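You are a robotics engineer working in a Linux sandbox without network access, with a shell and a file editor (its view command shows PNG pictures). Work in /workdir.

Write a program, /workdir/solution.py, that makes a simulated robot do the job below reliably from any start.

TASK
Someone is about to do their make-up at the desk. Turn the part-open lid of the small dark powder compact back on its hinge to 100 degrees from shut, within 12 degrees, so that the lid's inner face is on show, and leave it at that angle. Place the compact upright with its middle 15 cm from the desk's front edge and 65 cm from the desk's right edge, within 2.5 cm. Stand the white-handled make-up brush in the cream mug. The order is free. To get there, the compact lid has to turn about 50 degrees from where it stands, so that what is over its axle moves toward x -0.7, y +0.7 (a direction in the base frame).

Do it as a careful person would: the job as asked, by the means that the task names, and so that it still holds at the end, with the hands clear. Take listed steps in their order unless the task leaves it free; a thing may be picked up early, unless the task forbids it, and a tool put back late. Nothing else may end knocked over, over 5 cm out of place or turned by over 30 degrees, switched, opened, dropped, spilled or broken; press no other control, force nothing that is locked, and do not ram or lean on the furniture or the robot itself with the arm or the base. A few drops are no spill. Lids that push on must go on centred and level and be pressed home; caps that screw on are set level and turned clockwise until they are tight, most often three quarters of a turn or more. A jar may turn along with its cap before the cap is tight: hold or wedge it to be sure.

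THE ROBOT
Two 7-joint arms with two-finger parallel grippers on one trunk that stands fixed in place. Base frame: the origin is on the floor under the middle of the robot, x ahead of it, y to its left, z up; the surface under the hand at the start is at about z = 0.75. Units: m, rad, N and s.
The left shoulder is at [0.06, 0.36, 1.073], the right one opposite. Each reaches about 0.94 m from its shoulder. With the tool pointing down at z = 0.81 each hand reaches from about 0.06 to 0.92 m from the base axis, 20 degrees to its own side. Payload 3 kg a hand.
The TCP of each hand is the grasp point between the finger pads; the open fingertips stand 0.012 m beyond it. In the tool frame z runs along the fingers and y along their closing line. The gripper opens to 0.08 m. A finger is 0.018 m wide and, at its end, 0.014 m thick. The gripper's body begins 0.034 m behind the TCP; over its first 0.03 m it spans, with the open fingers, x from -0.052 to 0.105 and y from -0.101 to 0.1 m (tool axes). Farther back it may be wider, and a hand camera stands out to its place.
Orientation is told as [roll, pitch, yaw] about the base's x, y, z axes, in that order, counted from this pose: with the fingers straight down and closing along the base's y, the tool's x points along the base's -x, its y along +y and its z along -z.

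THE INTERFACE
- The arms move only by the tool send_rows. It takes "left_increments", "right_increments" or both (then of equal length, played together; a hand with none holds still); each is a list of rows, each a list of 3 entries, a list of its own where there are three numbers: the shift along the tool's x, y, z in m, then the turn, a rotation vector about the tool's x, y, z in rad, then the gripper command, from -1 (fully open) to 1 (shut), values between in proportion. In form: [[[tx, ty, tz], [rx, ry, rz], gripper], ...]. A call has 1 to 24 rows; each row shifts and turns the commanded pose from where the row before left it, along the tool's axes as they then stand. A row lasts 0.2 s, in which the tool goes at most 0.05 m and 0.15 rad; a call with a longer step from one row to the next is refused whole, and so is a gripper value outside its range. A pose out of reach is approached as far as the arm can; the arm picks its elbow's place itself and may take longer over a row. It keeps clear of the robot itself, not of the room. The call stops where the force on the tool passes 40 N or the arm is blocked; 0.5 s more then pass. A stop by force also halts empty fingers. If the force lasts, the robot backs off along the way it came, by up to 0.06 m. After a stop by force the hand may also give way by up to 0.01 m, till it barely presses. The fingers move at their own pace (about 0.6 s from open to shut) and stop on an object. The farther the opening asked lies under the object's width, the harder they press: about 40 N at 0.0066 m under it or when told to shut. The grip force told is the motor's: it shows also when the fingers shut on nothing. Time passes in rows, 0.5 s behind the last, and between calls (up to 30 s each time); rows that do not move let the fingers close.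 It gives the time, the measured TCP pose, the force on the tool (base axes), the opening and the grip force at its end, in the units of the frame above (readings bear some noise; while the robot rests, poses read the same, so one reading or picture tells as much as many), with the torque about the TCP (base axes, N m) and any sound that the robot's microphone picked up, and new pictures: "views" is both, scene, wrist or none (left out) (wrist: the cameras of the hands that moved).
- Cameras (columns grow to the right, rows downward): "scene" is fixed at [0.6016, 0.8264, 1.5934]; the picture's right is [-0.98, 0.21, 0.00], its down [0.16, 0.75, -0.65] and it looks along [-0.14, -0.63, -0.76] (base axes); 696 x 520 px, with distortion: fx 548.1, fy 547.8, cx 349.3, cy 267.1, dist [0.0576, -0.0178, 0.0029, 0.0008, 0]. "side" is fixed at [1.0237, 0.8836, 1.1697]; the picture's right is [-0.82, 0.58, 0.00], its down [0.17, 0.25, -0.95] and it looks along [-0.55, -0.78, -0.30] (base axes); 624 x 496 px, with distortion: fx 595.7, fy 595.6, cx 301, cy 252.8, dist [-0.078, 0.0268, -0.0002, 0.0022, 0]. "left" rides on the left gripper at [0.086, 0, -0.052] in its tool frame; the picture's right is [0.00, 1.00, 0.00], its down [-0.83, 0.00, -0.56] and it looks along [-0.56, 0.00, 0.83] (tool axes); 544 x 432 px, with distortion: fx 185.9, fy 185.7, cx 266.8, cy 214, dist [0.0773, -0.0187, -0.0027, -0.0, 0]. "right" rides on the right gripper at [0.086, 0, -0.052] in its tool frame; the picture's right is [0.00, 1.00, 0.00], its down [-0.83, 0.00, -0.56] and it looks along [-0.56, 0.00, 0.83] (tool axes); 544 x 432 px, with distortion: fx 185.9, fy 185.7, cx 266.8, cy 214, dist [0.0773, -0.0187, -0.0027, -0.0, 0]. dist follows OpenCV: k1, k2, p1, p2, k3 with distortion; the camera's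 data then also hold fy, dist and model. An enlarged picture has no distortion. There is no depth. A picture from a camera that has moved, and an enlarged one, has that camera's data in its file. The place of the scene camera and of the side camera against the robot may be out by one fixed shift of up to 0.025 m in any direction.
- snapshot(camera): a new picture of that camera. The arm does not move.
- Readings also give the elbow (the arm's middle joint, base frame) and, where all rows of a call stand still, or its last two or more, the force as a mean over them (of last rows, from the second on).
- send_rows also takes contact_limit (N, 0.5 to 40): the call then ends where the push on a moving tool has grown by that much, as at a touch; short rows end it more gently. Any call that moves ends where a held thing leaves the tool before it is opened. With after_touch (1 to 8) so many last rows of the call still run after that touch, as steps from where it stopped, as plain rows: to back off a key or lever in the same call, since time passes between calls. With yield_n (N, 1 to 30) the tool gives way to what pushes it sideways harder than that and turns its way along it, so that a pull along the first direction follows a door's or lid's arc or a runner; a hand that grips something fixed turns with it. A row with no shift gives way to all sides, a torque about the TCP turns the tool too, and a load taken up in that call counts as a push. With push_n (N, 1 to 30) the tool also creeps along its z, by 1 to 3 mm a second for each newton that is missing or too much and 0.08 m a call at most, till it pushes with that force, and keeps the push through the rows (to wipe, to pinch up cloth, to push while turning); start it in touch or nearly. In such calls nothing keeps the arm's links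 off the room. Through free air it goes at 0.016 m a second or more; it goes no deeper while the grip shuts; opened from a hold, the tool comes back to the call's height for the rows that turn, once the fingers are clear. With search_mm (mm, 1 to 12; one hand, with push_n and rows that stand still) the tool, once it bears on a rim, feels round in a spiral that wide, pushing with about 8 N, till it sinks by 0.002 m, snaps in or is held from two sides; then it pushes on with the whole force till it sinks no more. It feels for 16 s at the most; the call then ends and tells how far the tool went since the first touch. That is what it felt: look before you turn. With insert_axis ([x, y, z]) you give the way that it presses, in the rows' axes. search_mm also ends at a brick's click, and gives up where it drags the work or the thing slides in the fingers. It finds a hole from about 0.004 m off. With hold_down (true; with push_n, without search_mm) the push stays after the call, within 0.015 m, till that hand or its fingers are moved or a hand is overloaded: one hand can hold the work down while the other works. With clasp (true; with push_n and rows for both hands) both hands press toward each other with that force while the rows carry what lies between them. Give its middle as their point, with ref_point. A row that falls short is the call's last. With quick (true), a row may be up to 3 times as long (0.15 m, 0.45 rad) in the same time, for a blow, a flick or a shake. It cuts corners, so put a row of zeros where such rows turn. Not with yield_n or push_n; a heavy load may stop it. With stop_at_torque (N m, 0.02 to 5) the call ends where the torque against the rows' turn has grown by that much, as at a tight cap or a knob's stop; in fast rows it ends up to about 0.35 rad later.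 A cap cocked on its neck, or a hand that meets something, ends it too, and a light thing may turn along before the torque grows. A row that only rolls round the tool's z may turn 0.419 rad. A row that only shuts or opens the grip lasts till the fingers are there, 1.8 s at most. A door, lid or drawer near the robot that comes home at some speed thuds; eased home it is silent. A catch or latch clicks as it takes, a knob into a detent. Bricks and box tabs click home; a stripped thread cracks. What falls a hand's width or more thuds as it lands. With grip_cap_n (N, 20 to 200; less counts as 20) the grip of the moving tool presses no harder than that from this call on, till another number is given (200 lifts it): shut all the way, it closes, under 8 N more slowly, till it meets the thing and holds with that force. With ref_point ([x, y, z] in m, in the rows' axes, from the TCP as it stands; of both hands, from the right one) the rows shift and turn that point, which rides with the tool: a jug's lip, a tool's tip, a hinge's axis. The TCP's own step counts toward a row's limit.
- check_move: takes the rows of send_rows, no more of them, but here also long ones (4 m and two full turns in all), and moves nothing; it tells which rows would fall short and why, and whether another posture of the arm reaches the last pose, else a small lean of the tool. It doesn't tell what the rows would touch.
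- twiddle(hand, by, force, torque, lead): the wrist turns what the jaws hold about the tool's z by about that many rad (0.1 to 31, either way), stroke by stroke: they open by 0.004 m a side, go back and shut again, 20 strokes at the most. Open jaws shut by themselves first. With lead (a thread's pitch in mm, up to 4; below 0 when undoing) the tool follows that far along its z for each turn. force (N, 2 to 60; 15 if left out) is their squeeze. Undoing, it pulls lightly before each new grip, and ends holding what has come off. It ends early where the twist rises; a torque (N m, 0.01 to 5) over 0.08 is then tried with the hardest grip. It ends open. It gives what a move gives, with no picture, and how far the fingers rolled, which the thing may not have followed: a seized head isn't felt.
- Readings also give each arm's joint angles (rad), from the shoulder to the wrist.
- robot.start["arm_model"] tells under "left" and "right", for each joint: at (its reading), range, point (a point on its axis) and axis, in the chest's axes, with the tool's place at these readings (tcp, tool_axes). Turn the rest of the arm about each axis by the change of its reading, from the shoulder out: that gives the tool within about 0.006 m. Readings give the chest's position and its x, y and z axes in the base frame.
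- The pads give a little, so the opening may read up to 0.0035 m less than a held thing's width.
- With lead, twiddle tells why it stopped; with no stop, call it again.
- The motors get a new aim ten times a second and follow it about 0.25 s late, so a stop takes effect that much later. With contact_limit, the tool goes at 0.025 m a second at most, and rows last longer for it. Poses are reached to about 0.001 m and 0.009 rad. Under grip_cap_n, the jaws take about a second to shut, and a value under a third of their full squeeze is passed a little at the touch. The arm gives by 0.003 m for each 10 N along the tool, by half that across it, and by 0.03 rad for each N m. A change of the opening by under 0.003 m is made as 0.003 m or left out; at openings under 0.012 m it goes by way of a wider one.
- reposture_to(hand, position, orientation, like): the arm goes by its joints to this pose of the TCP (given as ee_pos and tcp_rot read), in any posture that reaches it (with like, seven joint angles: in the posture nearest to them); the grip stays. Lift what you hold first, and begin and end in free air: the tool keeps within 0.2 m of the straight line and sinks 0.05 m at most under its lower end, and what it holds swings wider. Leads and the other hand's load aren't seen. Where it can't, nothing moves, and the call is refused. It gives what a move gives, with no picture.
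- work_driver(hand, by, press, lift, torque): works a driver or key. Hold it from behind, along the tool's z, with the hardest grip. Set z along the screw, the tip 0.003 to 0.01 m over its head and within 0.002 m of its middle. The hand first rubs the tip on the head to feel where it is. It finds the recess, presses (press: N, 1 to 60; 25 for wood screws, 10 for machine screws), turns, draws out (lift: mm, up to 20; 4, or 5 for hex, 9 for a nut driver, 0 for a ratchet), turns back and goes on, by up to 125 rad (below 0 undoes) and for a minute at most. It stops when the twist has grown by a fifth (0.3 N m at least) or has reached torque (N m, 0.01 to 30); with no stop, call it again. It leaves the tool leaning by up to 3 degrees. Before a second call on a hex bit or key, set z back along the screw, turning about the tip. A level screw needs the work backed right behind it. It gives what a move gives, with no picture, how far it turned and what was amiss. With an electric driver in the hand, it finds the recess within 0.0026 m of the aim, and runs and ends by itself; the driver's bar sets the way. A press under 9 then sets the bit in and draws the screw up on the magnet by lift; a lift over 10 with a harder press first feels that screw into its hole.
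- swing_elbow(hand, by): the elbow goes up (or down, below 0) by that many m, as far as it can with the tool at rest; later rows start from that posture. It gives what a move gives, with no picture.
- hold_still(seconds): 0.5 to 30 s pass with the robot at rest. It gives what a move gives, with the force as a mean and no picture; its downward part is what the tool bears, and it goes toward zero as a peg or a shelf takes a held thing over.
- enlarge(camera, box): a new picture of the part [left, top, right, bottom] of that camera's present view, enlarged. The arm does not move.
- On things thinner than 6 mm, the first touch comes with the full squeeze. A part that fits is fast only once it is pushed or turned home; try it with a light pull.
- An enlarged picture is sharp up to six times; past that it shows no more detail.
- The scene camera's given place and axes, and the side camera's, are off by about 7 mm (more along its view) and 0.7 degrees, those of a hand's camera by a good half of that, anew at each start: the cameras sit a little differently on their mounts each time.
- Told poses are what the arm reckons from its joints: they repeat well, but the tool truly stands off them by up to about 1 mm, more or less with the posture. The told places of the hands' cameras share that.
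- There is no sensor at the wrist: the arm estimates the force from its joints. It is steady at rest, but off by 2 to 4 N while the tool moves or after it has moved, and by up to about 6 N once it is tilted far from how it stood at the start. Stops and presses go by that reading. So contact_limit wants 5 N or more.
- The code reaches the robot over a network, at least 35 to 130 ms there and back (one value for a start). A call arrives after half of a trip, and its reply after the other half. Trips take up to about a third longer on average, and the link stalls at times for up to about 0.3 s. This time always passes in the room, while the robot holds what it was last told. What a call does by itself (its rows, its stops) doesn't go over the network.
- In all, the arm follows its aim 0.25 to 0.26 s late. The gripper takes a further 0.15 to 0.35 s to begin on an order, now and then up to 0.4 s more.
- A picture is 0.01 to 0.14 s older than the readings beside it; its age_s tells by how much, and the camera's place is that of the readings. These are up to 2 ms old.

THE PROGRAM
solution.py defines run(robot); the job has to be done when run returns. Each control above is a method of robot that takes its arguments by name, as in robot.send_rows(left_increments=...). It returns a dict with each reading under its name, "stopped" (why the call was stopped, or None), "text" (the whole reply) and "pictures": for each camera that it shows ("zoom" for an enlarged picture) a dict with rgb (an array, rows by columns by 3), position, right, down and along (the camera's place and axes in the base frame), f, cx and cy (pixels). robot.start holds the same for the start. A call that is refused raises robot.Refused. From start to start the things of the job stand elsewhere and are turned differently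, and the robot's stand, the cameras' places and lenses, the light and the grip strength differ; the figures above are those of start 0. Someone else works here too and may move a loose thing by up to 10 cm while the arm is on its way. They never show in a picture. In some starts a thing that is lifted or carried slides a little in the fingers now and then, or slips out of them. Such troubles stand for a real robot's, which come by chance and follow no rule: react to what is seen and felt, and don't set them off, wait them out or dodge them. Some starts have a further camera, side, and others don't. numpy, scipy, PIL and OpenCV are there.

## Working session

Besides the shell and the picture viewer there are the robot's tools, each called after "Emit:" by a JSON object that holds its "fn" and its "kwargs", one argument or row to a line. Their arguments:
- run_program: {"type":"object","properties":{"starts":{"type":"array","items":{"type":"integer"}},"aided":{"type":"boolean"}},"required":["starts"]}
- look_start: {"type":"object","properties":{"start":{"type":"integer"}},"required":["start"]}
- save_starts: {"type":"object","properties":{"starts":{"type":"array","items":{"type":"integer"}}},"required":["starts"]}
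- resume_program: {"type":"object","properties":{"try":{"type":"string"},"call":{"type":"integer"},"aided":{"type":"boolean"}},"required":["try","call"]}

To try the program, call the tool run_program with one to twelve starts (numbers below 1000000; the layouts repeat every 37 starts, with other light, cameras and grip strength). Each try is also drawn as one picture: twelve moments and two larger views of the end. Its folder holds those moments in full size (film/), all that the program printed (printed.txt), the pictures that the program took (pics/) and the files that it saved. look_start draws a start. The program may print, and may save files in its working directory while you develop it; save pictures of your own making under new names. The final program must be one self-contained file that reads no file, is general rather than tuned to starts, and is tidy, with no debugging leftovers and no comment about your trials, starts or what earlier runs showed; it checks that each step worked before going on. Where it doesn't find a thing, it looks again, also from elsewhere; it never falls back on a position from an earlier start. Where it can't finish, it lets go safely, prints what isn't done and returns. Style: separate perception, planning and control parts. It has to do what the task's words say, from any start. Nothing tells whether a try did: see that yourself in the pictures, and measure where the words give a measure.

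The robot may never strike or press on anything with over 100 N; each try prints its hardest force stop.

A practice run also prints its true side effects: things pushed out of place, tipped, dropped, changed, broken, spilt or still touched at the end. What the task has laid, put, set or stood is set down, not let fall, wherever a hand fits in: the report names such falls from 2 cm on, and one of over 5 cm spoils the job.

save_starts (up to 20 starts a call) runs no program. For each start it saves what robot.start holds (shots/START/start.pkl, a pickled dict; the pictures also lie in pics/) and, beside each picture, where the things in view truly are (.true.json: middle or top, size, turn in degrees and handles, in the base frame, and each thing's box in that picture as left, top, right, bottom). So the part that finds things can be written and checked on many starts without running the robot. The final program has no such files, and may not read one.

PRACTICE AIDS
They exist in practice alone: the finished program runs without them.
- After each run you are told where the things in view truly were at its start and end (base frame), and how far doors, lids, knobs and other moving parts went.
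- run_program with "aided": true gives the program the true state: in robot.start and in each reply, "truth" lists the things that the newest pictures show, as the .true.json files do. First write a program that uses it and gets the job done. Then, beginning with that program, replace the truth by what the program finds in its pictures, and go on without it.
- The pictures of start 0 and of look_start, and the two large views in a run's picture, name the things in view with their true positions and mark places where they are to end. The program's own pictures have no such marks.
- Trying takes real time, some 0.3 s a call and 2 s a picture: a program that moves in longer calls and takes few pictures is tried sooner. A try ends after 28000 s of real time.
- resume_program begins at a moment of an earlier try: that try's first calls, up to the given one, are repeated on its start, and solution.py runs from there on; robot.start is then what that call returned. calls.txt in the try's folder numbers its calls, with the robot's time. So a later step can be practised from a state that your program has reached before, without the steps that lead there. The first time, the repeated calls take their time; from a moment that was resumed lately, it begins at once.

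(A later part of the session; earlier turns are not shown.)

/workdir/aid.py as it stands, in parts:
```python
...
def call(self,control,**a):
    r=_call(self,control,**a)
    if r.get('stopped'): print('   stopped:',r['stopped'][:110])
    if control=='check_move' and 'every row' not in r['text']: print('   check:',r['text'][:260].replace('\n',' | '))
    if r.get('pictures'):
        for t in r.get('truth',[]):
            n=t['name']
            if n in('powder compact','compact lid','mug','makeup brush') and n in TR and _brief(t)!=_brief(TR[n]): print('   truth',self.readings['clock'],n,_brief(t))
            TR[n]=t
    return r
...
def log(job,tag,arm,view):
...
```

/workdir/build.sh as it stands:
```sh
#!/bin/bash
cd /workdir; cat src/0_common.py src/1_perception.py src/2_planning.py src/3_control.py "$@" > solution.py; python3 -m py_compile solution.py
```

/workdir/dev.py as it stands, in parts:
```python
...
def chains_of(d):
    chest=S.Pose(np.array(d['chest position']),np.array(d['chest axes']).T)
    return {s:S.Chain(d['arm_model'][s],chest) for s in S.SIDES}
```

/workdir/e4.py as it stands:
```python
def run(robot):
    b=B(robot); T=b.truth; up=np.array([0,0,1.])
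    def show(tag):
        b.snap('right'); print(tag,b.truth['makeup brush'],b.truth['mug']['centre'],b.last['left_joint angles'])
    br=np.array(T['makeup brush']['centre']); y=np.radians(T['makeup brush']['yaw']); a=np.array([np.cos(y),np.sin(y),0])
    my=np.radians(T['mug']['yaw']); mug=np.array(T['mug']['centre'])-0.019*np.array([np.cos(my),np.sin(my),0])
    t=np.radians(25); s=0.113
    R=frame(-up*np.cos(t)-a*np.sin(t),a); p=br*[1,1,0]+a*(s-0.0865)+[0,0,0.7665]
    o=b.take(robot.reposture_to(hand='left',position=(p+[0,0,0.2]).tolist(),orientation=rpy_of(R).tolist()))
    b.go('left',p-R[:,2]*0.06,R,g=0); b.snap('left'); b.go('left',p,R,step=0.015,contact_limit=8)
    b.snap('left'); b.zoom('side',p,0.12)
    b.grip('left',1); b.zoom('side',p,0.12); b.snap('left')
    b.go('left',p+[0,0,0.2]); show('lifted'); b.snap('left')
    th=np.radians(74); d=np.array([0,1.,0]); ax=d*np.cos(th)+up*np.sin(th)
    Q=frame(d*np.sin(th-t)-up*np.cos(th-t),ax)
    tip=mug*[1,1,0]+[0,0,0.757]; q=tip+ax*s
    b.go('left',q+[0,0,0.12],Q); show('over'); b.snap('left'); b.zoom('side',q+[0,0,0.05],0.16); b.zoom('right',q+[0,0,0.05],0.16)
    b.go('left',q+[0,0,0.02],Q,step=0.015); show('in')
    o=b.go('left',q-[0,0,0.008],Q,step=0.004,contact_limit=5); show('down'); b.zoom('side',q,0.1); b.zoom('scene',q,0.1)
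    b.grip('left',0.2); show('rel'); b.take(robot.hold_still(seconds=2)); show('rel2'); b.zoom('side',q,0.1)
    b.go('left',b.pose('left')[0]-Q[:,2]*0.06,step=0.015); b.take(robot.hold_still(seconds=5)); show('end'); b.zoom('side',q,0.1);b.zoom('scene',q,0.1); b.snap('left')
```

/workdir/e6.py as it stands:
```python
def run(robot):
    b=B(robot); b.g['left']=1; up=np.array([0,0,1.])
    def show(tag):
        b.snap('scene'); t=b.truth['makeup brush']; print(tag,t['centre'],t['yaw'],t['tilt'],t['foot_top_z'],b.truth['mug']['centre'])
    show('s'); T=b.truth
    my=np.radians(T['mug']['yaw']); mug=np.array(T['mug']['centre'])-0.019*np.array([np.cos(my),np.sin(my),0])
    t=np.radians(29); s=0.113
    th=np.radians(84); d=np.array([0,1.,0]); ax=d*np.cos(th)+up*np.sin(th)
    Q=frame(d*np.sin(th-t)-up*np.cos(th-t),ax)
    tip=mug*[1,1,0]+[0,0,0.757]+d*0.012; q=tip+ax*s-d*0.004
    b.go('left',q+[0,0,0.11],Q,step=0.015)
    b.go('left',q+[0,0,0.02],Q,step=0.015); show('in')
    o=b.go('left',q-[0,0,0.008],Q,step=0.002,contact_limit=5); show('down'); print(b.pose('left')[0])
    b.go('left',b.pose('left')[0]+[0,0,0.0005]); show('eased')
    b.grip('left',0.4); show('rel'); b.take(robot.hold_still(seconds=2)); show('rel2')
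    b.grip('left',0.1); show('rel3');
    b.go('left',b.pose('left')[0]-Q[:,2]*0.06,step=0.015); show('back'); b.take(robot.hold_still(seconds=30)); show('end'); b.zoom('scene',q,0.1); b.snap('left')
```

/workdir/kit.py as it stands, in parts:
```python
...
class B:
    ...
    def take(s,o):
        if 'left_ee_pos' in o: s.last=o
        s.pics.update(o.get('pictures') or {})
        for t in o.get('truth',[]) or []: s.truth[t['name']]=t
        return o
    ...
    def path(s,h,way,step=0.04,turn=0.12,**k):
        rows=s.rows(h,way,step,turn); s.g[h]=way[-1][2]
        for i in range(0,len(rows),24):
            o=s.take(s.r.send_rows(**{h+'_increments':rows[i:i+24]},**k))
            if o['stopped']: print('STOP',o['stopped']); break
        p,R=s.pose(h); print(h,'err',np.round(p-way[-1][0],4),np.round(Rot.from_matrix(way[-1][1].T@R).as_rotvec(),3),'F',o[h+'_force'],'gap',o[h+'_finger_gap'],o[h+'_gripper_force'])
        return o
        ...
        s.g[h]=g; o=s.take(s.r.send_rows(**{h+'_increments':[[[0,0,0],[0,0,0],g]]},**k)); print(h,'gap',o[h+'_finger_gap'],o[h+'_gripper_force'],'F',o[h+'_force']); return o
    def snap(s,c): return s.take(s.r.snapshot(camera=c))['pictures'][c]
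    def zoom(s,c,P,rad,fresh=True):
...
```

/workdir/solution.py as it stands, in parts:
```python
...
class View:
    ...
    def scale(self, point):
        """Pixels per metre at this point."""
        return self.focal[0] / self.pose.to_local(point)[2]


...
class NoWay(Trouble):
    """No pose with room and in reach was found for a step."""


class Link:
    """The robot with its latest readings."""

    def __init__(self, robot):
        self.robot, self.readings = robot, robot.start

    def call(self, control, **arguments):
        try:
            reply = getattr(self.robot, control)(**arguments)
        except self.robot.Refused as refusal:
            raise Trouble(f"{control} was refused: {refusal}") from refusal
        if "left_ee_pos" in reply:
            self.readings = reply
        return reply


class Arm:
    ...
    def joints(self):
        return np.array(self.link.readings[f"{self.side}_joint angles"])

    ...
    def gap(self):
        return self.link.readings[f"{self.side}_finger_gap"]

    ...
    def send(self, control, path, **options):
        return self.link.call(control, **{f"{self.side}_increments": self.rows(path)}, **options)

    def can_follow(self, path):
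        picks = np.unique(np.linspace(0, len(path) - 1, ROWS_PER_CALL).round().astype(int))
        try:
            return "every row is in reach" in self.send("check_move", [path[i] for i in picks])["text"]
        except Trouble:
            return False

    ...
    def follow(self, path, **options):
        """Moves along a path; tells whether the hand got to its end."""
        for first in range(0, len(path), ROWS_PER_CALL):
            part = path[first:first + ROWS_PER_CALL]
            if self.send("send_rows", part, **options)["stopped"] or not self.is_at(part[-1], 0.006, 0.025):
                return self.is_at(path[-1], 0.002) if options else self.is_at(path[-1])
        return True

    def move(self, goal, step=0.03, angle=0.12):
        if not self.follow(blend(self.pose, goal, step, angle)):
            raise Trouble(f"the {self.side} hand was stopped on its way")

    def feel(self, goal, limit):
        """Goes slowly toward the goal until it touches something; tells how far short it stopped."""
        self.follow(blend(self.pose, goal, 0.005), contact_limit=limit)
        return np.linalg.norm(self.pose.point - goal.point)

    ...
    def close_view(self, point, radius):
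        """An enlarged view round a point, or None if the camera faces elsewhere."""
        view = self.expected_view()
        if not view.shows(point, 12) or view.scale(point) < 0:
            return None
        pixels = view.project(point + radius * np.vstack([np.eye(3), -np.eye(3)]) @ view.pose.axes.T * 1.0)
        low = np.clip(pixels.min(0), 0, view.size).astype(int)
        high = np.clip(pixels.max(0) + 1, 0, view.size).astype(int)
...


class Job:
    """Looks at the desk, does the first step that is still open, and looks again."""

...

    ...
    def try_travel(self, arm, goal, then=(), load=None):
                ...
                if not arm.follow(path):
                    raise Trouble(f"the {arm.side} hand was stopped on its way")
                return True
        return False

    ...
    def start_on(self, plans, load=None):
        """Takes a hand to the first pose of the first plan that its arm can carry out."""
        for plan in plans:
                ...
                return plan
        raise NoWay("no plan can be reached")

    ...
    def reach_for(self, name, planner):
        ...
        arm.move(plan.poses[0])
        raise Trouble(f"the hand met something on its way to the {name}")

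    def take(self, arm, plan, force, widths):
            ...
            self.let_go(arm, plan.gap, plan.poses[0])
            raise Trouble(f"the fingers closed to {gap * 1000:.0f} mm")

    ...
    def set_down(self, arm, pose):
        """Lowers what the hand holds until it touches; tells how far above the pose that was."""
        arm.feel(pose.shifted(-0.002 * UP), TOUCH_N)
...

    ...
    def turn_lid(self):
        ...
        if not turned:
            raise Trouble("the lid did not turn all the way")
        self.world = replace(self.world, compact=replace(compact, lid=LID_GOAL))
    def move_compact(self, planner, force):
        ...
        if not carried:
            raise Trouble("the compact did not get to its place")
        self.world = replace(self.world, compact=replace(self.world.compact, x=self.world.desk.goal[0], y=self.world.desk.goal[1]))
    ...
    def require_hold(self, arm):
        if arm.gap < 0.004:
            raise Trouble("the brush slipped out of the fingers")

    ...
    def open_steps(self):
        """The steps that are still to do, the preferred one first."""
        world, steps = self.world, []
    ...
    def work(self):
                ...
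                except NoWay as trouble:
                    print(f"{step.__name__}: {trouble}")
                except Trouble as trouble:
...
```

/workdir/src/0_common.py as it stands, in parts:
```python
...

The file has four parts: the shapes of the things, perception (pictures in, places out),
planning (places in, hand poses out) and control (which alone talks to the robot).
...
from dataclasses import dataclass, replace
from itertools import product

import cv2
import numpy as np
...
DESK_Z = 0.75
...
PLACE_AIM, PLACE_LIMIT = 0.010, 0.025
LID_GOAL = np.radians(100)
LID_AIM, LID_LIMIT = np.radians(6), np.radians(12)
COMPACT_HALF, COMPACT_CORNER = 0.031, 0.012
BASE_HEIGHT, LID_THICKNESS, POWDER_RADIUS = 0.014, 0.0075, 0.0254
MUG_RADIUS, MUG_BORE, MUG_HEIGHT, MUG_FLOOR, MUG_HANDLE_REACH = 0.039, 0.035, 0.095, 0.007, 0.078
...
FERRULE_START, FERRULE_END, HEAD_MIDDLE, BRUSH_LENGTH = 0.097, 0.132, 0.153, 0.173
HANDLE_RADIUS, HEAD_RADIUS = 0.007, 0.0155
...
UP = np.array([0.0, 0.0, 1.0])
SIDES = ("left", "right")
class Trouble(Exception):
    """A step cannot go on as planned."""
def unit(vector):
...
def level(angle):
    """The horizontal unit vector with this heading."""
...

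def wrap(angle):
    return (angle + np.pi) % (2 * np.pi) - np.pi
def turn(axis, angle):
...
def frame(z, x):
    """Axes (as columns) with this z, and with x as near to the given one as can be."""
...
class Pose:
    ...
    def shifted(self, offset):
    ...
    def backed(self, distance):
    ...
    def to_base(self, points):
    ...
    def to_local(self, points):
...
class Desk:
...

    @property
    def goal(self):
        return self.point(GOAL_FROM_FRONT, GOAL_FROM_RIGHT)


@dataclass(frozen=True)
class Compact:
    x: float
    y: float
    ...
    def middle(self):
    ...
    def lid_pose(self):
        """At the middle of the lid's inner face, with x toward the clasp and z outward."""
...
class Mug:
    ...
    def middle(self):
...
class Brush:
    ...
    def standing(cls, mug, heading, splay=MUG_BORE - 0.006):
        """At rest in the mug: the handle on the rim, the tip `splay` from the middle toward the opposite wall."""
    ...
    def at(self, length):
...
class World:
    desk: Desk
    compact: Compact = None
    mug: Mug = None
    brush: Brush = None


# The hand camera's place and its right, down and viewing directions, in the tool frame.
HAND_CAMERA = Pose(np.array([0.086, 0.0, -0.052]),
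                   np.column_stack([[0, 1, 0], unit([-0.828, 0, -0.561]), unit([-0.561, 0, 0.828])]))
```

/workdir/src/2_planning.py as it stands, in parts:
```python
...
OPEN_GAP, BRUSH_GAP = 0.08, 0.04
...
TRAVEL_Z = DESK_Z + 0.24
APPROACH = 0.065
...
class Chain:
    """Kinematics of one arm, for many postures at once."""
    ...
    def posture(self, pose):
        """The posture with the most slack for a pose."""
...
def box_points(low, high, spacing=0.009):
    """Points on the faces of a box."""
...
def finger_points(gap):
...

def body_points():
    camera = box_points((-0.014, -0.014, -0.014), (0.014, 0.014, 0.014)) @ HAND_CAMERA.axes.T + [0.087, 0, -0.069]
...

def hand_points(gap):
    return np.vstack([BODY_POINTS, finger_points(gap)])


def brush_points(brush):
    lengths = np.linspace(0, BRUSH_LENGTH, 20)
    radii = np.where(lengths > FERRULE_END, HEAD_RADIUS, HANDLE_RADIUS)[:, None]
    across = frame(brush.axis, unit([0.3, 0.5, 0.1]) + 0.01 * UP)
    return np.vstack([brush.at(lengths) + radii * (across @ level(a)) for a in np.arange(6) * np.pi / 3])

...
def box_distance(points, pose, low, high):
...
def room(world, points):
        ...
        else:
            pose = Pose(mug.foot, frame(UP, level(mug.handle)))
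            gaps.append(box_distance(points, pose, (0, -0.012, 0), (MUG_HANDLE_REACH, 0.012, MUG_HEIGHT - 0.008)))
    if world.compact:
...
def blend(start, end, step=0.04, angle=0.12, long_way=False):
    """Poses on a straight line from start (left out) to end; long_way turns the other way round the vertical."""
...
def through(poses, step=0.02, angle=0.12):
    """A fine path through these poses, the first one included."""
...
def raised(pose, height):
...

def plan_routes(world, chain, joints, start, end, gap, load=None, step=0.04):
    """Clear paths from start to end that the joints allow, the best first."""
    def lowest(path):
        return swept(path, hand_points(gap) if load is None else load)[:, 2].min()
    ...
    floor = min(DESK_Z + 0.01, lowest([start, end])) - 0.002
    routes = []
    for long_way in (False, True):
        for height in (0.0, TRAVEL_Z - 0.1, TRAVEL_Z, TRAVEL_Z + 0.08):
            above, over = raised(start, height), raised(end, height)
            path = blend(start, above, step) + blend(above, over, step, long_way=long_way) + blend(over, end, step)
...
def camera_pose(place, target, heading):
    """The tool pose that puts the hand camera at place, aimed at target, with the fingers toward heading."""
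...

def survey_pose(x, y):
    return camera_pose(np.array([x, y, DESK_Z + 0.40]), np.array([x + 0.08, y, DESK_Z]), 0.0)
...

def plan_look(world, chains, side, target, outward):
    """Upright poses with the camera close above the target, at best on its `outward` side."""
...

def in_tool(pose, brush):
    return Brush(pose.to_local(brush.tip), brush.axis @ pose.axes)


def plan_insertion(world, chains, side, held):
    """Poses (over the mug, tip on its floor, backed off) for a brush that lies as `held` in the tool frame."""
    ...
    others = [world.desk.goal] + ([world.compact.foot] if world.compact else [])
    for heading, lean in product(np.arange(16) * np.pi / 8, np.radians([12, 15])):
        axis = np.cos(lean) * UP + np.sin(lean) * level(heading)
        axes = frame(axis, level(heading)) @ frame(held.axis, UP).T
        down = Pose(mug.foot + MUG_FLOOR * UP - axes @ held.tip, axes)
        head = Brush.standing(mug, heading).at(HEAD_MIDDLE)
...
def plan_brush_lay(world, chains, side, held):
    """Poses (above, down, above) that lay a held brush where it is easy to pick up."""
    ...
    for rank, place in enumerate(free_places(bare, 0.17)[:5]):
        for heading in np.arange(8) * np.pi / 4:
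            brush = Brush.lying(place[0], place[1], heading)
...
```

```bash
cd /workdir && cat > src/1_perception.py <<'EOF'
# ======================================================================================
# Perception
# ======================================================================================

# Weights on the logarithms of red, green and blue. Contrasts in them depend on neither light nor colour cast.
LAYERS = {"light": (0.3, 0.5, 0.2), "red": (1, 0, 0), "blue": (0, 0, 1),
          "yellow": (0.5, 0.5, -1), "cream": (0.5, 0.6, -1), "ruddy": (1, -1, 0)}


def sample(image, pixels, border):
    grid = np.atleast_2d(pixels).astype(np.float32)
    grid = grid.reshape(-1, *grid.shape[-2:])
    return cv2.remap(image, grid, None, cv2.INTER_LINEAR, borderMode=border).reshape(pixels.shape[:-1])


class View:
    """A picture with the geometry of its camera.

    `shift` corrects the camera's place, in its own axes; `blockers` are point clouds of what may be in the way.
    """

    def __init__(self, picture, shift=(0.0, 0.0, 0.0), blockers=()):
        self.rgb, self.layers = picture["rgb"], {}
        axes = np.column_stack([unit(picture[key]) for key in ("right", "down", "along")])
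        self.pose = Pose(np.array(picture["position"]) + axes @ shift, axes)
        self.focal = np.array([picture["f"], picture.get("fy", picture["f"])])
        self.centre = np.array([picture["cx"], picture["cy"]])
        self.distortion = np.array(picture.get("dist", np.zeros(5)), float)
        self.size = np.array(self.rgb.shape[1::-1])
        self.free = np.ones(self.rgb.shape[:2], np.float32)
        for points in blockers:
            points = points[self.pose.to_local(points)[:, 2] > 0.015]
            if len(points) > 2:
                cv2.fillConvexPoly(self.free, cv2.convexHull(self.project(points).astype(np.int32)), 0.0)

    def project(self, points):
        local = self.pose.to_local(points)
        x, y = np.moveaxis(local[..., :2] / np.maximum(local[..., 2:], 1e-3), -1, 0)
        if self.distortion.any():
            k1, k2, p1, p2, _ = self.distortion
            r2 = np.minimum(x * x + y * y, 3.2)
            gain = 1 + k1 * r2 + k2 * r2 * r2 + np.clip(2 * (p1 * y + p2 * x), -0.1, 0.1)
            x, y = x * gain + p2 * r2, y * gain + p1 * r2
        return np.stack([x, y], -1) * self.focal + self.centre

    def scale(self, point):
        """Pixels per metre at this point."""
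        return self.focal[0] / max(self.pose.to_local(point)[2], 0.02)

    def read(self, layer, pixels, blur=0.0):
        key = layer, max(round(blur, 1), 0.3)
        if key not in self.layers:
            logs = np.log(cv2.GaussianBlur(self.rgb.astype(np.float32), (0, 0), 0.7) + 12)
            self.layers[key] = cv2.GaussianBlur(logs @ np.float32(LAYERS[layer]), (0, 0), key[1])
        return sample(self.layers[key], pixels, cv2.BORDER_REPLICATE)

    def sees(self, pixels):
        return sample(self.free, pixels, cv2.BORDER_CONSTANT) > 0.99

    def covers(self, point):
        """Whether the point lies well within the picture."""
        pixel = self.project(point)
        return self.pose.to_local(point)[2] > 0.02 and min(pixel) > 12 and min(self.size - pixel) > 12


# ---- fitting the outline of a shape to a picture -------------------------------------

@dataclass(frozen=True)
class Part:
    """How a convex part of a thing stands out: by `contrast` (inside less outside) in a layer of the picture."""
    layer: str
    contrast: float
    hidden_by: tuple = ()   # the numbers of the parts against which its outline is lost


@dataclass(frozen=True)
class Shape:
    parts: tuple
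    build: Callable         # parameters, x and y first -> the thing
    corners: Callable       # the thing -> the corner points of each part
    spread: tuple           # how far each parameter may be expected to be off

    def solids(self, values):
        return self.corners(self.build(*values))


@dataclass(frozen=True)
class Fit:
    thing: object
    match: float            # how well the picture bears out the outline that is in view: 1 fully, 0 as by chance
    in_view: float          # share of the outline that is in view
    merit: float            # grows with the length of outline that is borne out

    def accepted(self, match, in_view=0.6):
        """The thing, if the fit is this good."""
        return self.thing if self.match >= match and self.in_view >= in_view else None


def outward(sides):
    """Unit normals to the sides of a convex hull."""
    return sides @ [[0, -1], [1, 0]] / (np.linalg.norm(sides, axis=1, keepdims=True) + 1e-9)


def encloses(rim, pixels):
    """Whether pixels lie within a closed convex polygon."""
    return (((rim[:-1] - pixels[:, None]) * outward(np.diff(rim, axis=0))).sum(-1) >= 0).all(1)


class Outline:
    """Points on the visible outline of a shape, tied to its corners so that they move with the parameters."""

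    def __init__(self, view, shape, values, spacing=0.002):
        self.view, self.shape = view, shape
        solids = shape.solids(values)
        self.scale = view.scale(np.vstack(solids).mean(0))
        corners = [view.project(solid).astype(np.float32) for solid in solids]
        hulls = [cv2.convexHull(pixels, returnPoints=False)[:, 0] for pixels in corners]
        rims = [pixels[np.append(hull, hull[0])] for pixels, hull in zip(corners, hulls)]
        first, columns = 0, []
        for number, (part, hull, rim) in enumerate(zip(shape.parts, hulls, rims)):
            sides = np.diff(rim, axis=0)
            ends = np.append(0, np.cumsum(np.linalg.norm(sides, axis=1)))
            count = int(np.clip(ends[-1] / (spacing * self.scale), 4, 400))
            steps = np.interp((np.arange(count) + 0.5) / count * ends[-1], ends, np.arange(len(ends)))
            side, share = steps.astype(int) % len(sides), steps % 1
            normals = outward(sides[side])
            beside = rim[side] + share[:, None] * sides[side] + 0.002 * self.scale * normals
            keep = np.ones(count, bool)
            for other in part.hidden_by:
                keep &= ~encloses(rims[other], beside)
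            own = first + hull[side], first + np.roll(hull, -1)[side], share, normals, np.full(count, number)
            columns.append([column[keep] for column in own])
            first += len(solids[number])
        self.starts, self.ends, self.shares, self.normals, self.numbers = map(np.concatenate, zip(*columns))

    def points(self, values):
        corners = np.vstack(self.shape.solids(values))
        return corners[self.starts] + self.shares[:, None] * (corners[self.ends] - corners[self.starts])

    def levels(self, pixels, blur):
        """The picture at pixels (one column for each point), in units of that point's expected contrast."""
        levels = np.zeros(pixels.shape[:-1])
        for number, part in enumerate(self.shape.parts):
            own = self.numbers == number
            if own.any():
                levels[..., own] = self.view.read(part.layer, pixels[..., own, :], blur) / part.contrast
        return levels

    def contrasts(self, points, width):
        """The contrast across the outline (1: as expected) and what is in view, for many placings at once."""
        pixels, across = self.view.project(points), float(np.clip(round(width * self.scale), 1.5, 24))
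        inside, outside = (self.levels(pixels + sign * across * self.normals, across / 2) for sign in (-1, 1))
        return np.clip(inside - outside, -1, 1), self.view.sees(pixels)

    def edges(self, values, reach):
        """For each point the nearest clear edge across the outline, and whether there is one."""
        pixels, step = self.view.project(self.points(values)), max(0.5, 0.00025 * self.scale)
        count = int(max(reach * self.scale / step, 4))
        offsets = step * np.arange(-count - 3, count + 4)
        levels = self.levels(pixels + offsets[:, None, None] * self.normals, step)
        drops, offsets = levels[:-6] - levels[6:], offsets[3:-3]
        liking = drops / np.sqrt(np.abs(drops) + 0.5) * (1 - 0.5 * (offsets / offsets[-1]) ** 2)[:, None]
        best = np.clip(liking.argmax(0), 1, len(offsets) - 2)
        before, peak, after = (drops[best + k, np.arange(len(pixels))] for k in (-1, 0, 1))
        fine = np.clip(0.5 * (after - before) / np.maximum(2 * peak - before - after, 1e-6), -2, 2)
        found = self.view.sees(pixels) & (peak > 0.3) & (abs(fine) < 2)
        return pixels + (offsets[best] + step * fine)[:, None] * self.normals, found

    def misses(self, values, targets):
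        return ((self.view.project(self.points(values)) - targets) * self.normals).sum(1) / self.scale


def merit(contrasts, seen):
    return ((contrasts - 0.4) * seen).sum(-1)


def refine(view, shape, values):
    """Moves a shape until its outline lies on the edges in the picture."""
    spread = np.array(shape.spread)
    for reach in (0.004, 0.003, 0.002, 0.0015):
        outline, start = Outline(view, shape, values), values
        targets, found = outline.edges(values, reach)

        def errors(trial):
            return np.append(outline.misses(trial, targets)[found] / (reach / 4), (trial - start) / spread)

        values = least_squares(errors, start, x_scale=spread, loss="cauchy", max_nfev=8).x
    outline = Outline(view, shape, values)
    contrasts, seen = outline.contrasts(outline.points(values), 0.002)
    return Fit(shape.build(*values), contrasts[seen].sum() / max(seen.sum(), 1), seen.mean(), merit(contrasts, seen))


def placings(view, shape, starts, radius, width):
    """Each start moved to its best place within the radius, as (merit, parameters), the best first."""
    ticks = width * np.arange(-int(radius / width), int(radius / width) + 1)
    shifts = np.array([(x, y, 0.0) for x, y in product(ticks, ticks) if np.hypot(x, y) <= radius + width])
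    trials = []
    for start in np.array(starts, float):
        outline = Outline(view, shape, start, 0.006)
        merits = merit(*outline.contrasts(outline.points(start) + shifts[:, None], width))
        trials.append((merits.max(), np.concatenate([start[:2] + shifts[merits.argmax(), :2], start[2:]])))
    return sorted(trials, key=lambda trial: -trial[0])


def best_fit(fits):
    return max(fits, key=lambda fit: fit.merit)


def search(view, shape, starts, radius, width=0.003, count=4):
    return best_fit(refine(view, shape, values) for _, values in placings(view, shape, starts, radius, width)[:count])


# ---- the camera on its mount ---------------------------------------------------------

# The dark pad of a fully open finger as the hand camera sees it, in the tool frame.
PAD_CORNERS = np.array([[0.009, y, z] for y, z in ((0.0385, 0.0105), (0.0495, 0.0105), (0.0495, -0.0045),
                                                   (0.0400, -0.0133), (0.0335, -0.0133), (0.0335, 0.0020))])


def find_camera_shift(picture, tool):
    """How far the hand camera sits off its given place, judged by the open fingers; None if they aren't made out."""
    view = View(picture)
    pads = [tool.to_base(PAD_CORNERS * [1, sign, 1]) for sign in (1, -1)]
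    shape = Shape((Part("red", -0.5),) * 2, lambda *offset: np.array(offset),
                  lambda offset: [pad + offset for pad in pads], (0.01,) * 3)
    starts = np.outer(np.arange(-0.015, 0.016, 0.003), UP)
    offset = search(view, shape, starts, 0.012, 0.0015, 2).accepted(0.6)
    return None if offset is None else -offset @ view.pose.axes


# ---- the desk ------------------------------------------------------------------------

def edge_strength(views, lines, inward, width):
    """How plainly lines (given as points along them) part the light desk from darker ground."""
    total, count = 0.0, 0
    for view in views:
        inner, outer = view.project(lines + width * inward), view.project(lines - width * inward)
        seen = view.sees(inner) & view.sees(outer)
        total = total + (np.tanh(2 * (view.read("light", inner) - view.read("light", outer))) * seen).sum(-1)
        count = count + seen.sum(-1)
    return total / np.maximum(count, 0.6 * lines.shape[-2])


def find_front_edge(views):
    """A point of the desk's front edge, the heading from there to the back, and how plain the edge is."""
    point, heading = np.array([0.5, 0.0, DESK_Z]), 0.0
    for reach, swing, steps, width in ((0.25, 0.15, 100, 0.005), (0.008, 0.012, 32, 0.003)):
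        trials = []
        for angle in heading + np.linspace(-swing, swing, 31):
            starts = point + np.outer(np.linspace(-reach, reach, steps), level(angle))
            lines = starts[:, None] + np.outer(np.linspace(-0.45, 0.45, 60), level(angle + np.pi / 2))
            strengths = edge_strength(views, lines, level(angle), width)
            trials.append((starts[strengths.argmax()], angle, strengths.max()))
        point, heading, strength = max(trials, key=lambda trial: trial[2])
    return point, heading, strength


def find_desk(views):
    """The right edge is the first plain one on the way out along the front edge."""
    point, heading, strength = find_front_edge(views)
    left = level(heading + np.pi / 2)
    corners = point - np.outer(np.arange(0.3, 1.1, 0.0005), left)
    lines = corners[:, None] + np.outer(np.linspace(0.02, 0.24, 40), level(heading))
    strengths = edge_strength(views, lines, left, 0.004)
    plain = np.flatnonzero(strengths > max(0.3, 0.6 * strengths.max()))
    if strength < 0.4 or not len(plain):
        return None
    return Desk(corners[plain[0] + strengths[plain[0]:plain[0] + 24].argmax()], heading)


# ---- the shapes of the things --------------------------------------------------------

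def lathe(*profile, count=36):
    """The corners of a round solid, from (radius, height) pairs."""
    return np.array([radius * level(angle) + height * UP for radius, height in profile for angle in circle(count)])


def slab(low, high, bevel=0.001):
    """The corners of one half of the compact: a rounded square with eased edges."""
    rounding = lathe((COMPACT_CORNER - bevel, low), (COMPACT_CORNER, low + bevel), (COMPACT_CORNER, high - bevel),
                     (COMPACT_CORNER - bevel, high), count=20) @ turn(UP, np.pi / 20)
    return rounding + np.sign(rounding) * [1, 1, 0] * (COMPACT_HALF - COMPACT_CORNER)


BASE, LID, POWDER = slab(0, BASE_HEIGHT), slab(0.0005, LID_THICKNESS), lathe((POWDER_RADIUS, BASE_HEIGHT))
MUG_BODY = lathe((MUG_RADIUS - 0.003, 0), (MUG_RADIUS, 0.005), (MUG_RADIUS, MUG_HEIGHT - 0.001))
MUG_MOUTH = lathe((MUG_BORE + 0.0005, MUG_HEIGHT - 0.001))
MUG_HANDLE = np.vstack([lathe((0.003, -0.005), (0.006, 0), (0.003, 0.005), count=8) + [reach, 0, height]
                        for reach, height in ((0.036, 0.078), (0.051, 0.08), (0.063, 0.073), (0.0705, 0.056),
                                              (0.067, 0.038), (0.054, 0.02), (0.036, 0.011))])
WHOLE_HANDLE = lathe((0.0033, 0), (HANDLE_RADIUS, 0.02), (0.0063, FERRULE_START), count=12)
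UPPER_HANDLE = lathe((HANDLE_RADIUS, 0.055), (0.0063, FERRULE_START), count=12)
FERRULE = lathe((0.006, FERRULE_START), (0.0102, FERRULE_END), count=12)
BRISTLES = lathe((0.012, FERRULE_END), (0.024, 0.165), (0.012, BRUSH_LENGTH), count=16)


def compact_corners(compact):
    base = compact.base_pose
    return base.to_base(BASE), compact.lid_pose.to_base(LID), base.to_base(POWDER)


def brush_corners(brush):
    pose = Pose(brush.tip, frame(brush.axis, level(brush.heading + np.pi / 2)))
    parts = UPPER_HANDLE if brush.stands else WHOLE_HANDLE, FERRULE, BRISTLES
    return [np.maximum(pose.to_base(part), [-np.inf, -np.inf, DESK_Z]) for part in parts]


COMPACT_SHAPE = Shape((Part("red", -0.5, (1,)), Part("red", -0.5, (0,)), Part("red", 0.5, (1,))),
                      Compact, compact_corners, (0.01, 0.01, 0.2, 0.2))
MUG_SHAPE = Shape((Part("cream", 0.08), Part("blue", -0.12)),
                  Mug, lambda mug: (MUG_BODY + mug.foot, MUG_MOUTH + mug.foot), (0.01, 0.01))
HANDLE_SHAPE = Shape((Part("cream", 0.08), Part("cream", 0.08, (0,))),
                     Mug, lambda mug: (MUG_BODY + mug.foot, mug.pose.to_base(MUG_HANDLE)), (0.01, 0.01, 0.2))
LYING_SHAPE = Shape((Part("light", 0.12, (1, 2)), Part("yellow", 0.25, (2,)), Part("red", -0.5)),
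                    Brush.lying, brush_corners, (0.01, 0.01, 0.2))
STANDING_SHAPE = Shape((Part("yellow", -0.1, (1, 2)), Part("yellow", 0.15, (2,)), Part("red", -0.5)),
                       lambda x, y, *lean: Brush.standing(Mug(x, y), *lean), brush_corners, (0.002, 0.002, 0.2, 0.005))


# ---- where to look closer ------------------------------------------------------------

def distinct(ranked):
    """The places of (merit, place) pairs, the best first, without those close to a better one."""
    places = []
    for _, place in sorted(ranked, key=lambda pair: -pair[0]):
        if all(np.linalg.norm(place - other) > 0.03 for other in places):
            places.append(place)
    return places


def mug_spots(views, desk):
    """Places on the desk where the mug may stand, the likeliest first."""
    tiles = [desk.point(depth, along) for depth in np.arange(0.07, 0.4, 0.1) for along in np.arange(0.07, 1.5, 0.1)]
    ranked = []
    for view in views:
        starts = [tile[:2] for tile in tiles if view.covers(tile) and np.linalg.norm(tile - view.pose.point) < 0.65]
        ranked += [(score, Mug(*values).middle) for score, values in placings(view, MUG_SHAPE, starts, 0.07, 0.0035)]
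    return distinct(ranked)[:3]


def dark_spots(views, desk):
    """Places on the desk that may hold the compact or the bristles, the likeliest first."""
    step, ranked = 0.004, []
    depths, alongs = np.meshgrid(np.arange(0.006, 0.46, step), np.arange(0.01, 1.5, step), indexing="ij")
    points = desk.point(depths[..., None], alongs[..., None])
    for view in views:
        pixels = view.project(points)
        seen = view.sees(pixels)
        bare = seen & (depths < 0.25)
        if not bare.any():
            continue
        red, ruddy = (np.where(seen, values - np.median(values[bare]), 0.0)
                      for values in (view.read("red", pixels), view.read("ruddy", pixels)))
        ground = cv2.medianBlur(np.clip(128 + 60 * red, 0, 255).astype(np.uint8), 35) / 60 - 128 / 60
        dark = seen & (red - ground < -0.55) & (ruddy > -0.12) & (ruddy < 0.5)
        weight, share = (cv2.GaussianBlur(np.float32(mask), (0, 0), 0.018 / step) for mask in (seen, dark))
        share /= np.maximum(weight, 0.6)
        for cell in zip(*np.nonzero((share == cv2.dilate(share, np.ones((19, 19)))) & (share > 0.1))):
            ray = view.pose.point - points[cell]
            ranked.append((share[cell] - 4 * max(0.0, depths[cell] - 0.3), points[cell] + 0.025 * ray / ray[2]))
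    return distinct(ranked)[:7]


# ---- making a thing out in a close view; each gives None if it isn't there -----------

def find_compact(view, near):
    return best_fit(search(view, COMPACT_SHAPE, [(*near[:2], heading, lid) for heading in circle(24)], 0.048, 0.004, 2)
                    for lid in np.radians(np.linspace(0, 112.5, 10))).accepted(0.72)


def find_mug(view, near):
    mug = search(view, MUG_SHAPE, [near[:2]], 0.05, 0.002).accepted(0.6)
    if mug is None:
        return None
    trials = []
    for values in ((mug.x, mug.y, heading) for heading in circle(72)):
        outline = Outline(view, HANDLE_SHAPE, values)
        contrasts, seen = outline.contrasts(outline.points(values), 0.003)
        trials.append((merit(contrasts, seen & (outline.numbers == 1)), Mug(*values)))
    score, with_handle = max(trials, key=lambda trial: trial[0])
    return with_handle if score > 4 else mug


def find_lying_brush(view, head, mug):
    starts = [(*(head - (HEAD_MIDDLE - FERRULE_START) * level(heading))[:2], heading) for heading in circle(72)]
    brush = search(view, LYING_SHAPE, starts, 0.03).accepted(0.62)
    if brush and mug:
        gaps = np.linalg.norm((brush.at(np.linspace(0, HEAD_MIDDLE, 20)) - mug.foot)[:, :2], axis=1)
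        return brush if gaps.min() > MUG_BORE - 0.003 else None
    return brush


def find_standing_brush(view, mug, known=None):
    """Less is asked of the picture where the brush is `known` to have stood like that before."""
    starts = [(mug.x, mug.y, heading, splay) for heading in circle(48) for splay in (0.031, 0.02, 0.01, 0.0)]
    fit = search(view, STANDING_SHAPE, starts, 0.003)
    as_before = known is not None and known.stands and known.axis @ fit.thing.axis > 0.97
    return fit.accepted(0.42 if as_before else 0.66, 0.5)


def track(view, thing, radius=0.012):
    """Fits a known thing anew, near to where it was."""
    if isinstance(thing, Compact):
        return search(view, COMPACT_SHAPE, [(thing.x, thing.y, thing.heading, thing.lid)], radius)
    if isinstance(thing, Mug):
        return search(view, MUG_SHAPE, [(thing.x, thing.y)], radius)
    return search(view, LYING_SHAPE, [(*thing.middle[:2], thing.heading)], radius)


def alike(thing, other, distance):
    """Whether two sightings of a thing agree in place and in how it is turned."""
    turned = 0.0 if isinstance(thing, Mug) else abs(wrap(thing.heading - other.heading))
    return np.linalg.norm(thing.middle - other.middle) < distance and turned < distance / 0.06


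EOF
python3 - <<'EOF'
p='/workdir/src/0_common.py'; s=open(p).read()
s=s.replace("from itertools import product\n","from itertools import product\nfrom typing import Callable\n")
s=s.replace('''def wrap(angle):''','''def circle(count):
    """Headings evenly all round."""
    return np.arange(count) * 2 * np.pi / count


def wrap(angle):''')
s=s.replace('''    @property
    def rim(self):
        return self.foot + MUG_HEIGHT * UP
''','''    @property
    def rim(self):
        return self.foot + MUG_HEIGHT * UP

    @property
    def pose(self):
        return Pose(self.foot, frame(UP, level(self.handle)))
''')
s=s.replace("    desk: Desk\n    compact","    desk: Desk = None\n    compact")
open(p,'w').write(s)
p='/workdir/src/2_planning.py'; s=open(p).read()
s=s.replace('''            pose = Pose(mug.foot, frame(UP, level(mug.handle)))
            gaps.append(box_distance(points, pose, (0, -0.012, 0), (MUG_HANDLE_REACH, 0.012, MUG_HEIGHT - 0.008)))''','''            far_corner = MUG_HANDLE_REACH, 0.012, MUG_HEIGHT - 0.008
            gaps.append(box_distance(points, mug.pose, (0, -0.012, 0), far_corner))''')
s=s.replace('''def hand_points(gap):
    return np.vstack([BODY_POINTS, finger_points(gap)])
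''','''def hand_points(gap):
    return np.vstack([BODY_POINTS, finger_points(gap)])


def hand_blockers(pose, gap, own_camera):
    """The parts of a hand that can hide something from its own camera or from the other one."""
    parts = [*np.split(finger_points(gap), 2), *(BODY_PARTS[:1] if own_camera else BODY_PARTS)]
    return [pose.to_base(part) for part in parts]
''')
i=s.index('def body_points'); j=s.index('def hand_points')
s=s[:i]+'''# The gripper's housing, its side socket, the camera with its bracket, and the wrist, in the tool frame.
BODY_PARTS = (box_points((-0.024, -0.102, -0.14), (0.024, 0.102, -0.035), 0.012),
              box_points((-0.053, -0.018, -0.084), (-0.028, 0.018, -0.046)),
              box_points((-0.014, -0.014, -0.014), (0.014, 0.014, 0.014)) @ HAND_CAMERA.axes.T + [0.087, 0, -0.069],
              np.linspace((0.025, 0, -0.1), (0.075, 0, -0.075), 6),
              lathe(*[(0.055, -back) for back in np.arange(0.1, 0.27, 0.02)], count=21))
BODY_POINTS = np.vstack(BODY_PARTS)


'''+s[j:]
s=s.replace("for a in np.arange(6) * np.pi / 3])","for a in circle(6)])")
s=s.replace("np.arange(16) * np.pi / 8","circle(16)").replace("np.arange(8) * np.pi / 4","circle(8)")
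s=s.replace("down = Pose(mug.foot + MUG_FLOOR * UP - axes @ held.tip, axes)","down = Pose(mug.foot + MUG_FLOOR * UP - 0.007 * level(heading) - axes @ held.tip, axes)")
s=s.replace('''def plan_routes(world, chain, joints, start, end, gap, load=None, step=0.04):
    """Clear paths from start to end that the joints allow, the best first."""
''','''def plan_routes(world, chain, joints, start, end, gap, load=None, high=False):
    """Clear paths from start to end that the joints allow, the best first; `high` ones pass over everything."""
''')
s=s.replace('''    routes = []
    for long_way in (False, True):
        for height in (0.0, TRAVEL_Z - 0.1, TRAVEL_Z, TRAVEL_Z + 0.08):
''','''    heights = (() if high else (0.0, TRAVEL_Z - 0.1)) + (TRAVEL_Z, TRAVEL_Z + 0.08)
    step, routes = 0.04 if load is None else 0.025, []
    for long_way in (False, True):
        for height in heights:
''')
i=s.index('def survey_pose'); j=s.index('def plan_look')
s=s[:i]+'''def survey_poses(desk):
    """Pairs of poses from which the two hand cameras overlook the desk; the later ones are for a second look."""
    front = desk.corner[0] if desk else 0.49
    for depth, left, right in ((0.07, 0.27, -0.33), (0.17, 0.45, -0.12), (0.12, 0.06, -0.56), (0.2, 0.2, -0.36)):
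        places = [np.array([front + depth, y, DESK_Z + 0.4]) for y in (left, right)]
        yield {side: camera_pose(place, place + [0.08, 0, -0.4], 0.0) for side, place in zip(SIDES, places)}


def watch_pose(side, target, work=()):
    """Well to that hand's own side of the target and of other places of work, looking across at the target."""
    sign = 1 if side == "left" else -1
    reach = max(sign * point[1] for point in (target, *work))
    place = np.array([0.5, sign * np.clip(reach + 0.45, 0.05, 0.62), DESK_Z + 0.36])
    return camera_pose(place, target + 0.03 * UP, -sign * np.pi / 2)


'''+s[j:]
s=s.replace('''def in_tool(pose, brush):
    return Brush(pose.to_local(brush.tip), brush.axis @ pose.axes)
''','''def as_held(pose, brush):
    """The brush in the tool frame, once the fingers have drawn it into the plane between them."""
    return Brush(pose.to_local(brush.tip) * [1, 0, 1], unit(brush.axis @ pose.axes * [1, 0, 1]))
''').replace("in_tool(","as_held(")
open(p,'w').write(s)
EOF
cat > src/3_control.py <<'EOF'
# ======================================================================================
# Control
# ======================================================================================

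TOOL_DOWN = np.diag([-1.0, 1.0, -1.0])
ROWS_PER_CALL = 24
TOUCH_N, BUMP_N = 6.0, 9.0
GENTLE_GRIP_N, FIRM_GRIP_N = 20.0, 60.0
ROUNDS = 16

# The openings at which the fingers hold what they should.
ON_COMPACT, ON_LID_FACES = (0.055, 0.068), (0.003, 0.012)
ON_FERRULE, ON_BRUSH = (0.0155, 0.023), (0.006, 0.023)


class NoWay(Trouble):
    """No pose with room and in reach was found for a step."""


class Link:
    """The robot with its latest readings."""

    def __init__(self, robot):
        self.robot, self.readings = robot, robot.start

    def call(self, control, **arguments):
        try:
            reply = getattr(self.robot, control)(**arguments)
        except self.robot.Refused as refusal:
            raise Trouble(f"{control} was refused: {refusal}") from refusal
        if "left_ee_pos" in reply:
            self.readings = reply
        return reply


def hand_pose(readings, side):
    axes = Rotation.from_euler("xyz", readings[f"{side}_tcp_rot"]).as_matrix() @ TOOL_DOWN
    return Pose(np.array(readings[f"{side}_ee_pos"]), axes)


class Arm:
    """One arm with its gripper."""

    def __init__(self, link, side):
        self.link, self.side, self.aimed_gap = link, side, OPEN_GAP
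        start = link.robot.start
        chest = Pose(np.array(start["chest position"]), np.array(start["chest axes"]).T)
        self.chain = Chain(start["arm_model"][side], chest)
        self.camera = Camera(link, side)

    @property
    def pose(self):
        return hand_pose(self.link.readings, self.side)

    @property
    def joints(self):
        return np.array(self.link.readings[f"{self.side}_joint angles"])

    @property
    def gap(self):
        return self.link.readings[f"{self.side}_finger_gap"]

    @property
    def holds(self):
        return self.aimed_gap == 0.0 and self.gap > 0.003

    def send(self, control, path, **options):
        rows, last = [], self.pose
        for pose in path:
            twist = Rotation.from_matrix(last.axes.T @ pose.axes).as_rotvec()
            rows.append([last.to_local(pose.point).tolist(), twist.tolist(), 1 - 2 * self.aimed_gap / OPEN_GAP])
            last = pose
        return self.link.call(control, **{f"{self.side}_increments": rows}, **options)

    def can_follow(self, path):
        picks = np.unique(np.linspace(0, len(path) - 1, ROWS_PER_CALL).round().astype(int))
        try:
            return "every row is in reach" in self.send("check_move", [path[i] for i in picks])["text"]
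        except Trouble:
            return False

    def is_at(self, goal, distance=0.004, angle=0.04):
        twist = Rotation.from_matrix(self.pose.axes.T @ goal.axes).magnitude()
        return np.linalg.norm(self.pose.point - goal.point) < distance and twist < angle

    def follow(self, path, **options):
        """Moves along a path; tells whether the hand got to its end."""
        for first in range(0, len(path), ROWS_PER_CALL):
            part = path[first:first + ROWS_PER_CALL]
            if self.send("send_rows", part, **options)["stopped"] or not self.is_at(part[-1], 0.006, 0.025):
                return self.is_at(path[-1])
        return True

    def move(self, goal, step=0.03):
        if not self.follow(blend(self.pose, goal, step)):
            raise Trouble(f"the {self.side} hand was stopped on its way")

    def feel(self, goal, limit):
        """Goes slowly toward the goal until it touches something; tells how far short it stopped."""
        self.follow(blend(self.pose, goal, 0.005), contact_limit=limit)
        return np.linalg.norm(self.pose.point - goal.point)

    def open(self, gap):
        if gap != self.aimed_gap:
            self.aimed_gap = gap
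            self.send("send_rows", [self.pose])

    def close(self, force):
        self.aimed_gap = 0.0
        self.send("send_rows", [self.pose], grip_cap_n=force)
        self.wait(0.5)

    def wait(self, seconds):
        self.link.call("hold_still", seconds=seconds)


class Camera:
    """The camera on one hand."""

    def __init__(self, link, side):
        self.link, self.side, self.shift = link, side, None

    def view(self, picture):
        readings = self.link.readings
        blockers = [part for side in SIDES for part in
                    hand_blockers(hand_pose(readings, side), readings[f"{side}_finger_gap"], side == self.side)]
        return View(picture, np.zeros(3) if self.shift is None else self.shift, blockers)

    def wide_view(self):
        """The first picture that shows the open fingers also tells how the camera sits on its mount."""
        picture = self.link.call("snapshot", camera=self.side)["pictures"][self.side]
        if self.shift is None and self.link.readings[f"{self.side}_finger_gap"] > OPEN_GAP - 0.001:
            self.shift = find_camera_shift(picture, hand_pose(self.link.readings, self.side))
        return self.view(picture)

    def close_view(self, point, radius):
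        """An enlarged view round a point, or None if the camera faces elsewhere."""
        tool = hand_pose(self.link.readings, self.side)
        right, down, along = (tool.axes @ HAND_CAMERA.axes).T
        whole = View({**self.link.robot.start["pictures"][self.side], "position": tool.to_base(HAND_CAMERA.point),
                      "right": right, "down": down, "along": along})
        if not whole.covers(point):
            return None
        pixels = whole.project(point + radius * np.array([right, -right, down, -down, along, -along]))
        box = np.clip([pixels.min(0), pixels.max(0) + 1], 0, whole.size).astype(int)
        return self.view(self.link.call("enlarge", camera=self.side, box=box.ravel().tolist())["pictures"]["zoom"])


class Job:
    """Looks at the desk, does the first step that is still open, and looks again."""

    def __init__(self, robot):
        self.link = Link(robot)
        self.arms = {side: Arm(self.link, side) for side in SIDES}
        self.chains = {side: arm.chain for side, arm in self.arms.items()}
        self.world = World()
        self.missed = {}        # for each thing, where a check last failed to see it

    def other(self, arm):
        return self.arms[SIDES[arm.side == "left"]]

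    def note(self, **things):
        self.world = replace(self.world, **things)

    # ---- getting about ---------------------------------------------------------------

    def try_travel(self, arm, goal, then=(), load=None, high=False):
        """Takes a clear route to the goal from which the poses of `then` can be followed, if there is one."""
        world = self.world if load is None else replace(self.world, brush=None)
        onward = through([goal, *then], 0.06, 0.3)[1:]
        for path in plan_routes(world, arm.chain, arm.joints, arm.pose, goal, max(arm.aimed_gap, arm.gap), load, high):
            if arm.can_follow(path + onward):
                if not arm.follow(path):
                    raise Trouble(f"the {arm.side} hand was stopped on its way")
                return True
        return False

    def travel(self, arm, goal):
        """Takes an empty hand to a pose high over the desk, by its joints if no straight route will do."""
        if arm.is_at(goal) or self.try_travel(arm, goal, high=True):
            return
        arm.follow(blend(arm.pose, raised(arm.pose, TRAVEL_Z + 0.05)))
        above = raised(goal, TRAVEL_Z + 0.05)
        self.link.call("reposture_to", hand=arm.side, position=above.point.tolist(),
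                       orientation=Rotation.from_matrix(above.axes @ TOOL_DOWN).as_euler("xyz").tolist(),
                       like=arm.chain.posture(above).tolist())
        arm.move(goal)

    def start_on(self, plans, load=None):
        """Takes a hand to the first pose of the first plan that its arm can carry out."""
        for plan in plans:
            if self.try_travel(self.arms[plan.side], plan.poses[0], plan.poses[1:], load):
                return plan
        raise NoWay("no plan can be reached")

    # ---- looking ---------------------------------------------------------------------

    def survey(self):
        """Finds the desk and the things from above, and looks again from elsewhere while one is missing."""
        found = World(self.world.desk)
        for poses in survey_poses(self.world.desk):
            outward_first = sorted(SIDES, key=lambda side: (poses[side].point[1] - self.arms[side].pose.point[1])
                                   * (-1 if side == "left" else 1))
            for arm in (self.arms[side] for side in outward_first):
                try:
                    self.travel(arm, poses[arm.side])
                except Trouble as trouble:
                    print(f"survey: {trouble}")
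                arm.open(OPEN_GAP)
            found = self.complete(found, [arm.camera.wide_view() for arm in self.arms.values()])
            if not found.missing:
                break
        self.world = found

    def complete(self, found, views):
        """Adds what is missing in `found`, looking first where it was before and then at likely spots."""
        desk, before = found.desk or find_desk(views), self.world
        if desk is None:
            return found
        mug = (found.mug or before.mug and self.pick_out(find_mug, [before.mug.middle], 0.11)
               or self.pick_out(find_mug, mug_spots(views, desk), 0.11))
        brush = found.brush or mug and self.pick_out(
            lambda view, _: find_standing_brush(view, mug, before.brush), [mug.rim], 0.11)
        spots = sorted(dark_spots(views, desk), key=lambda spot: bool(mug) and mug_hides(mug, spot))
        brush = brush or self.pick_out(lambda view, head: find_lying_brush(view, head, mug), spots, 0.16)
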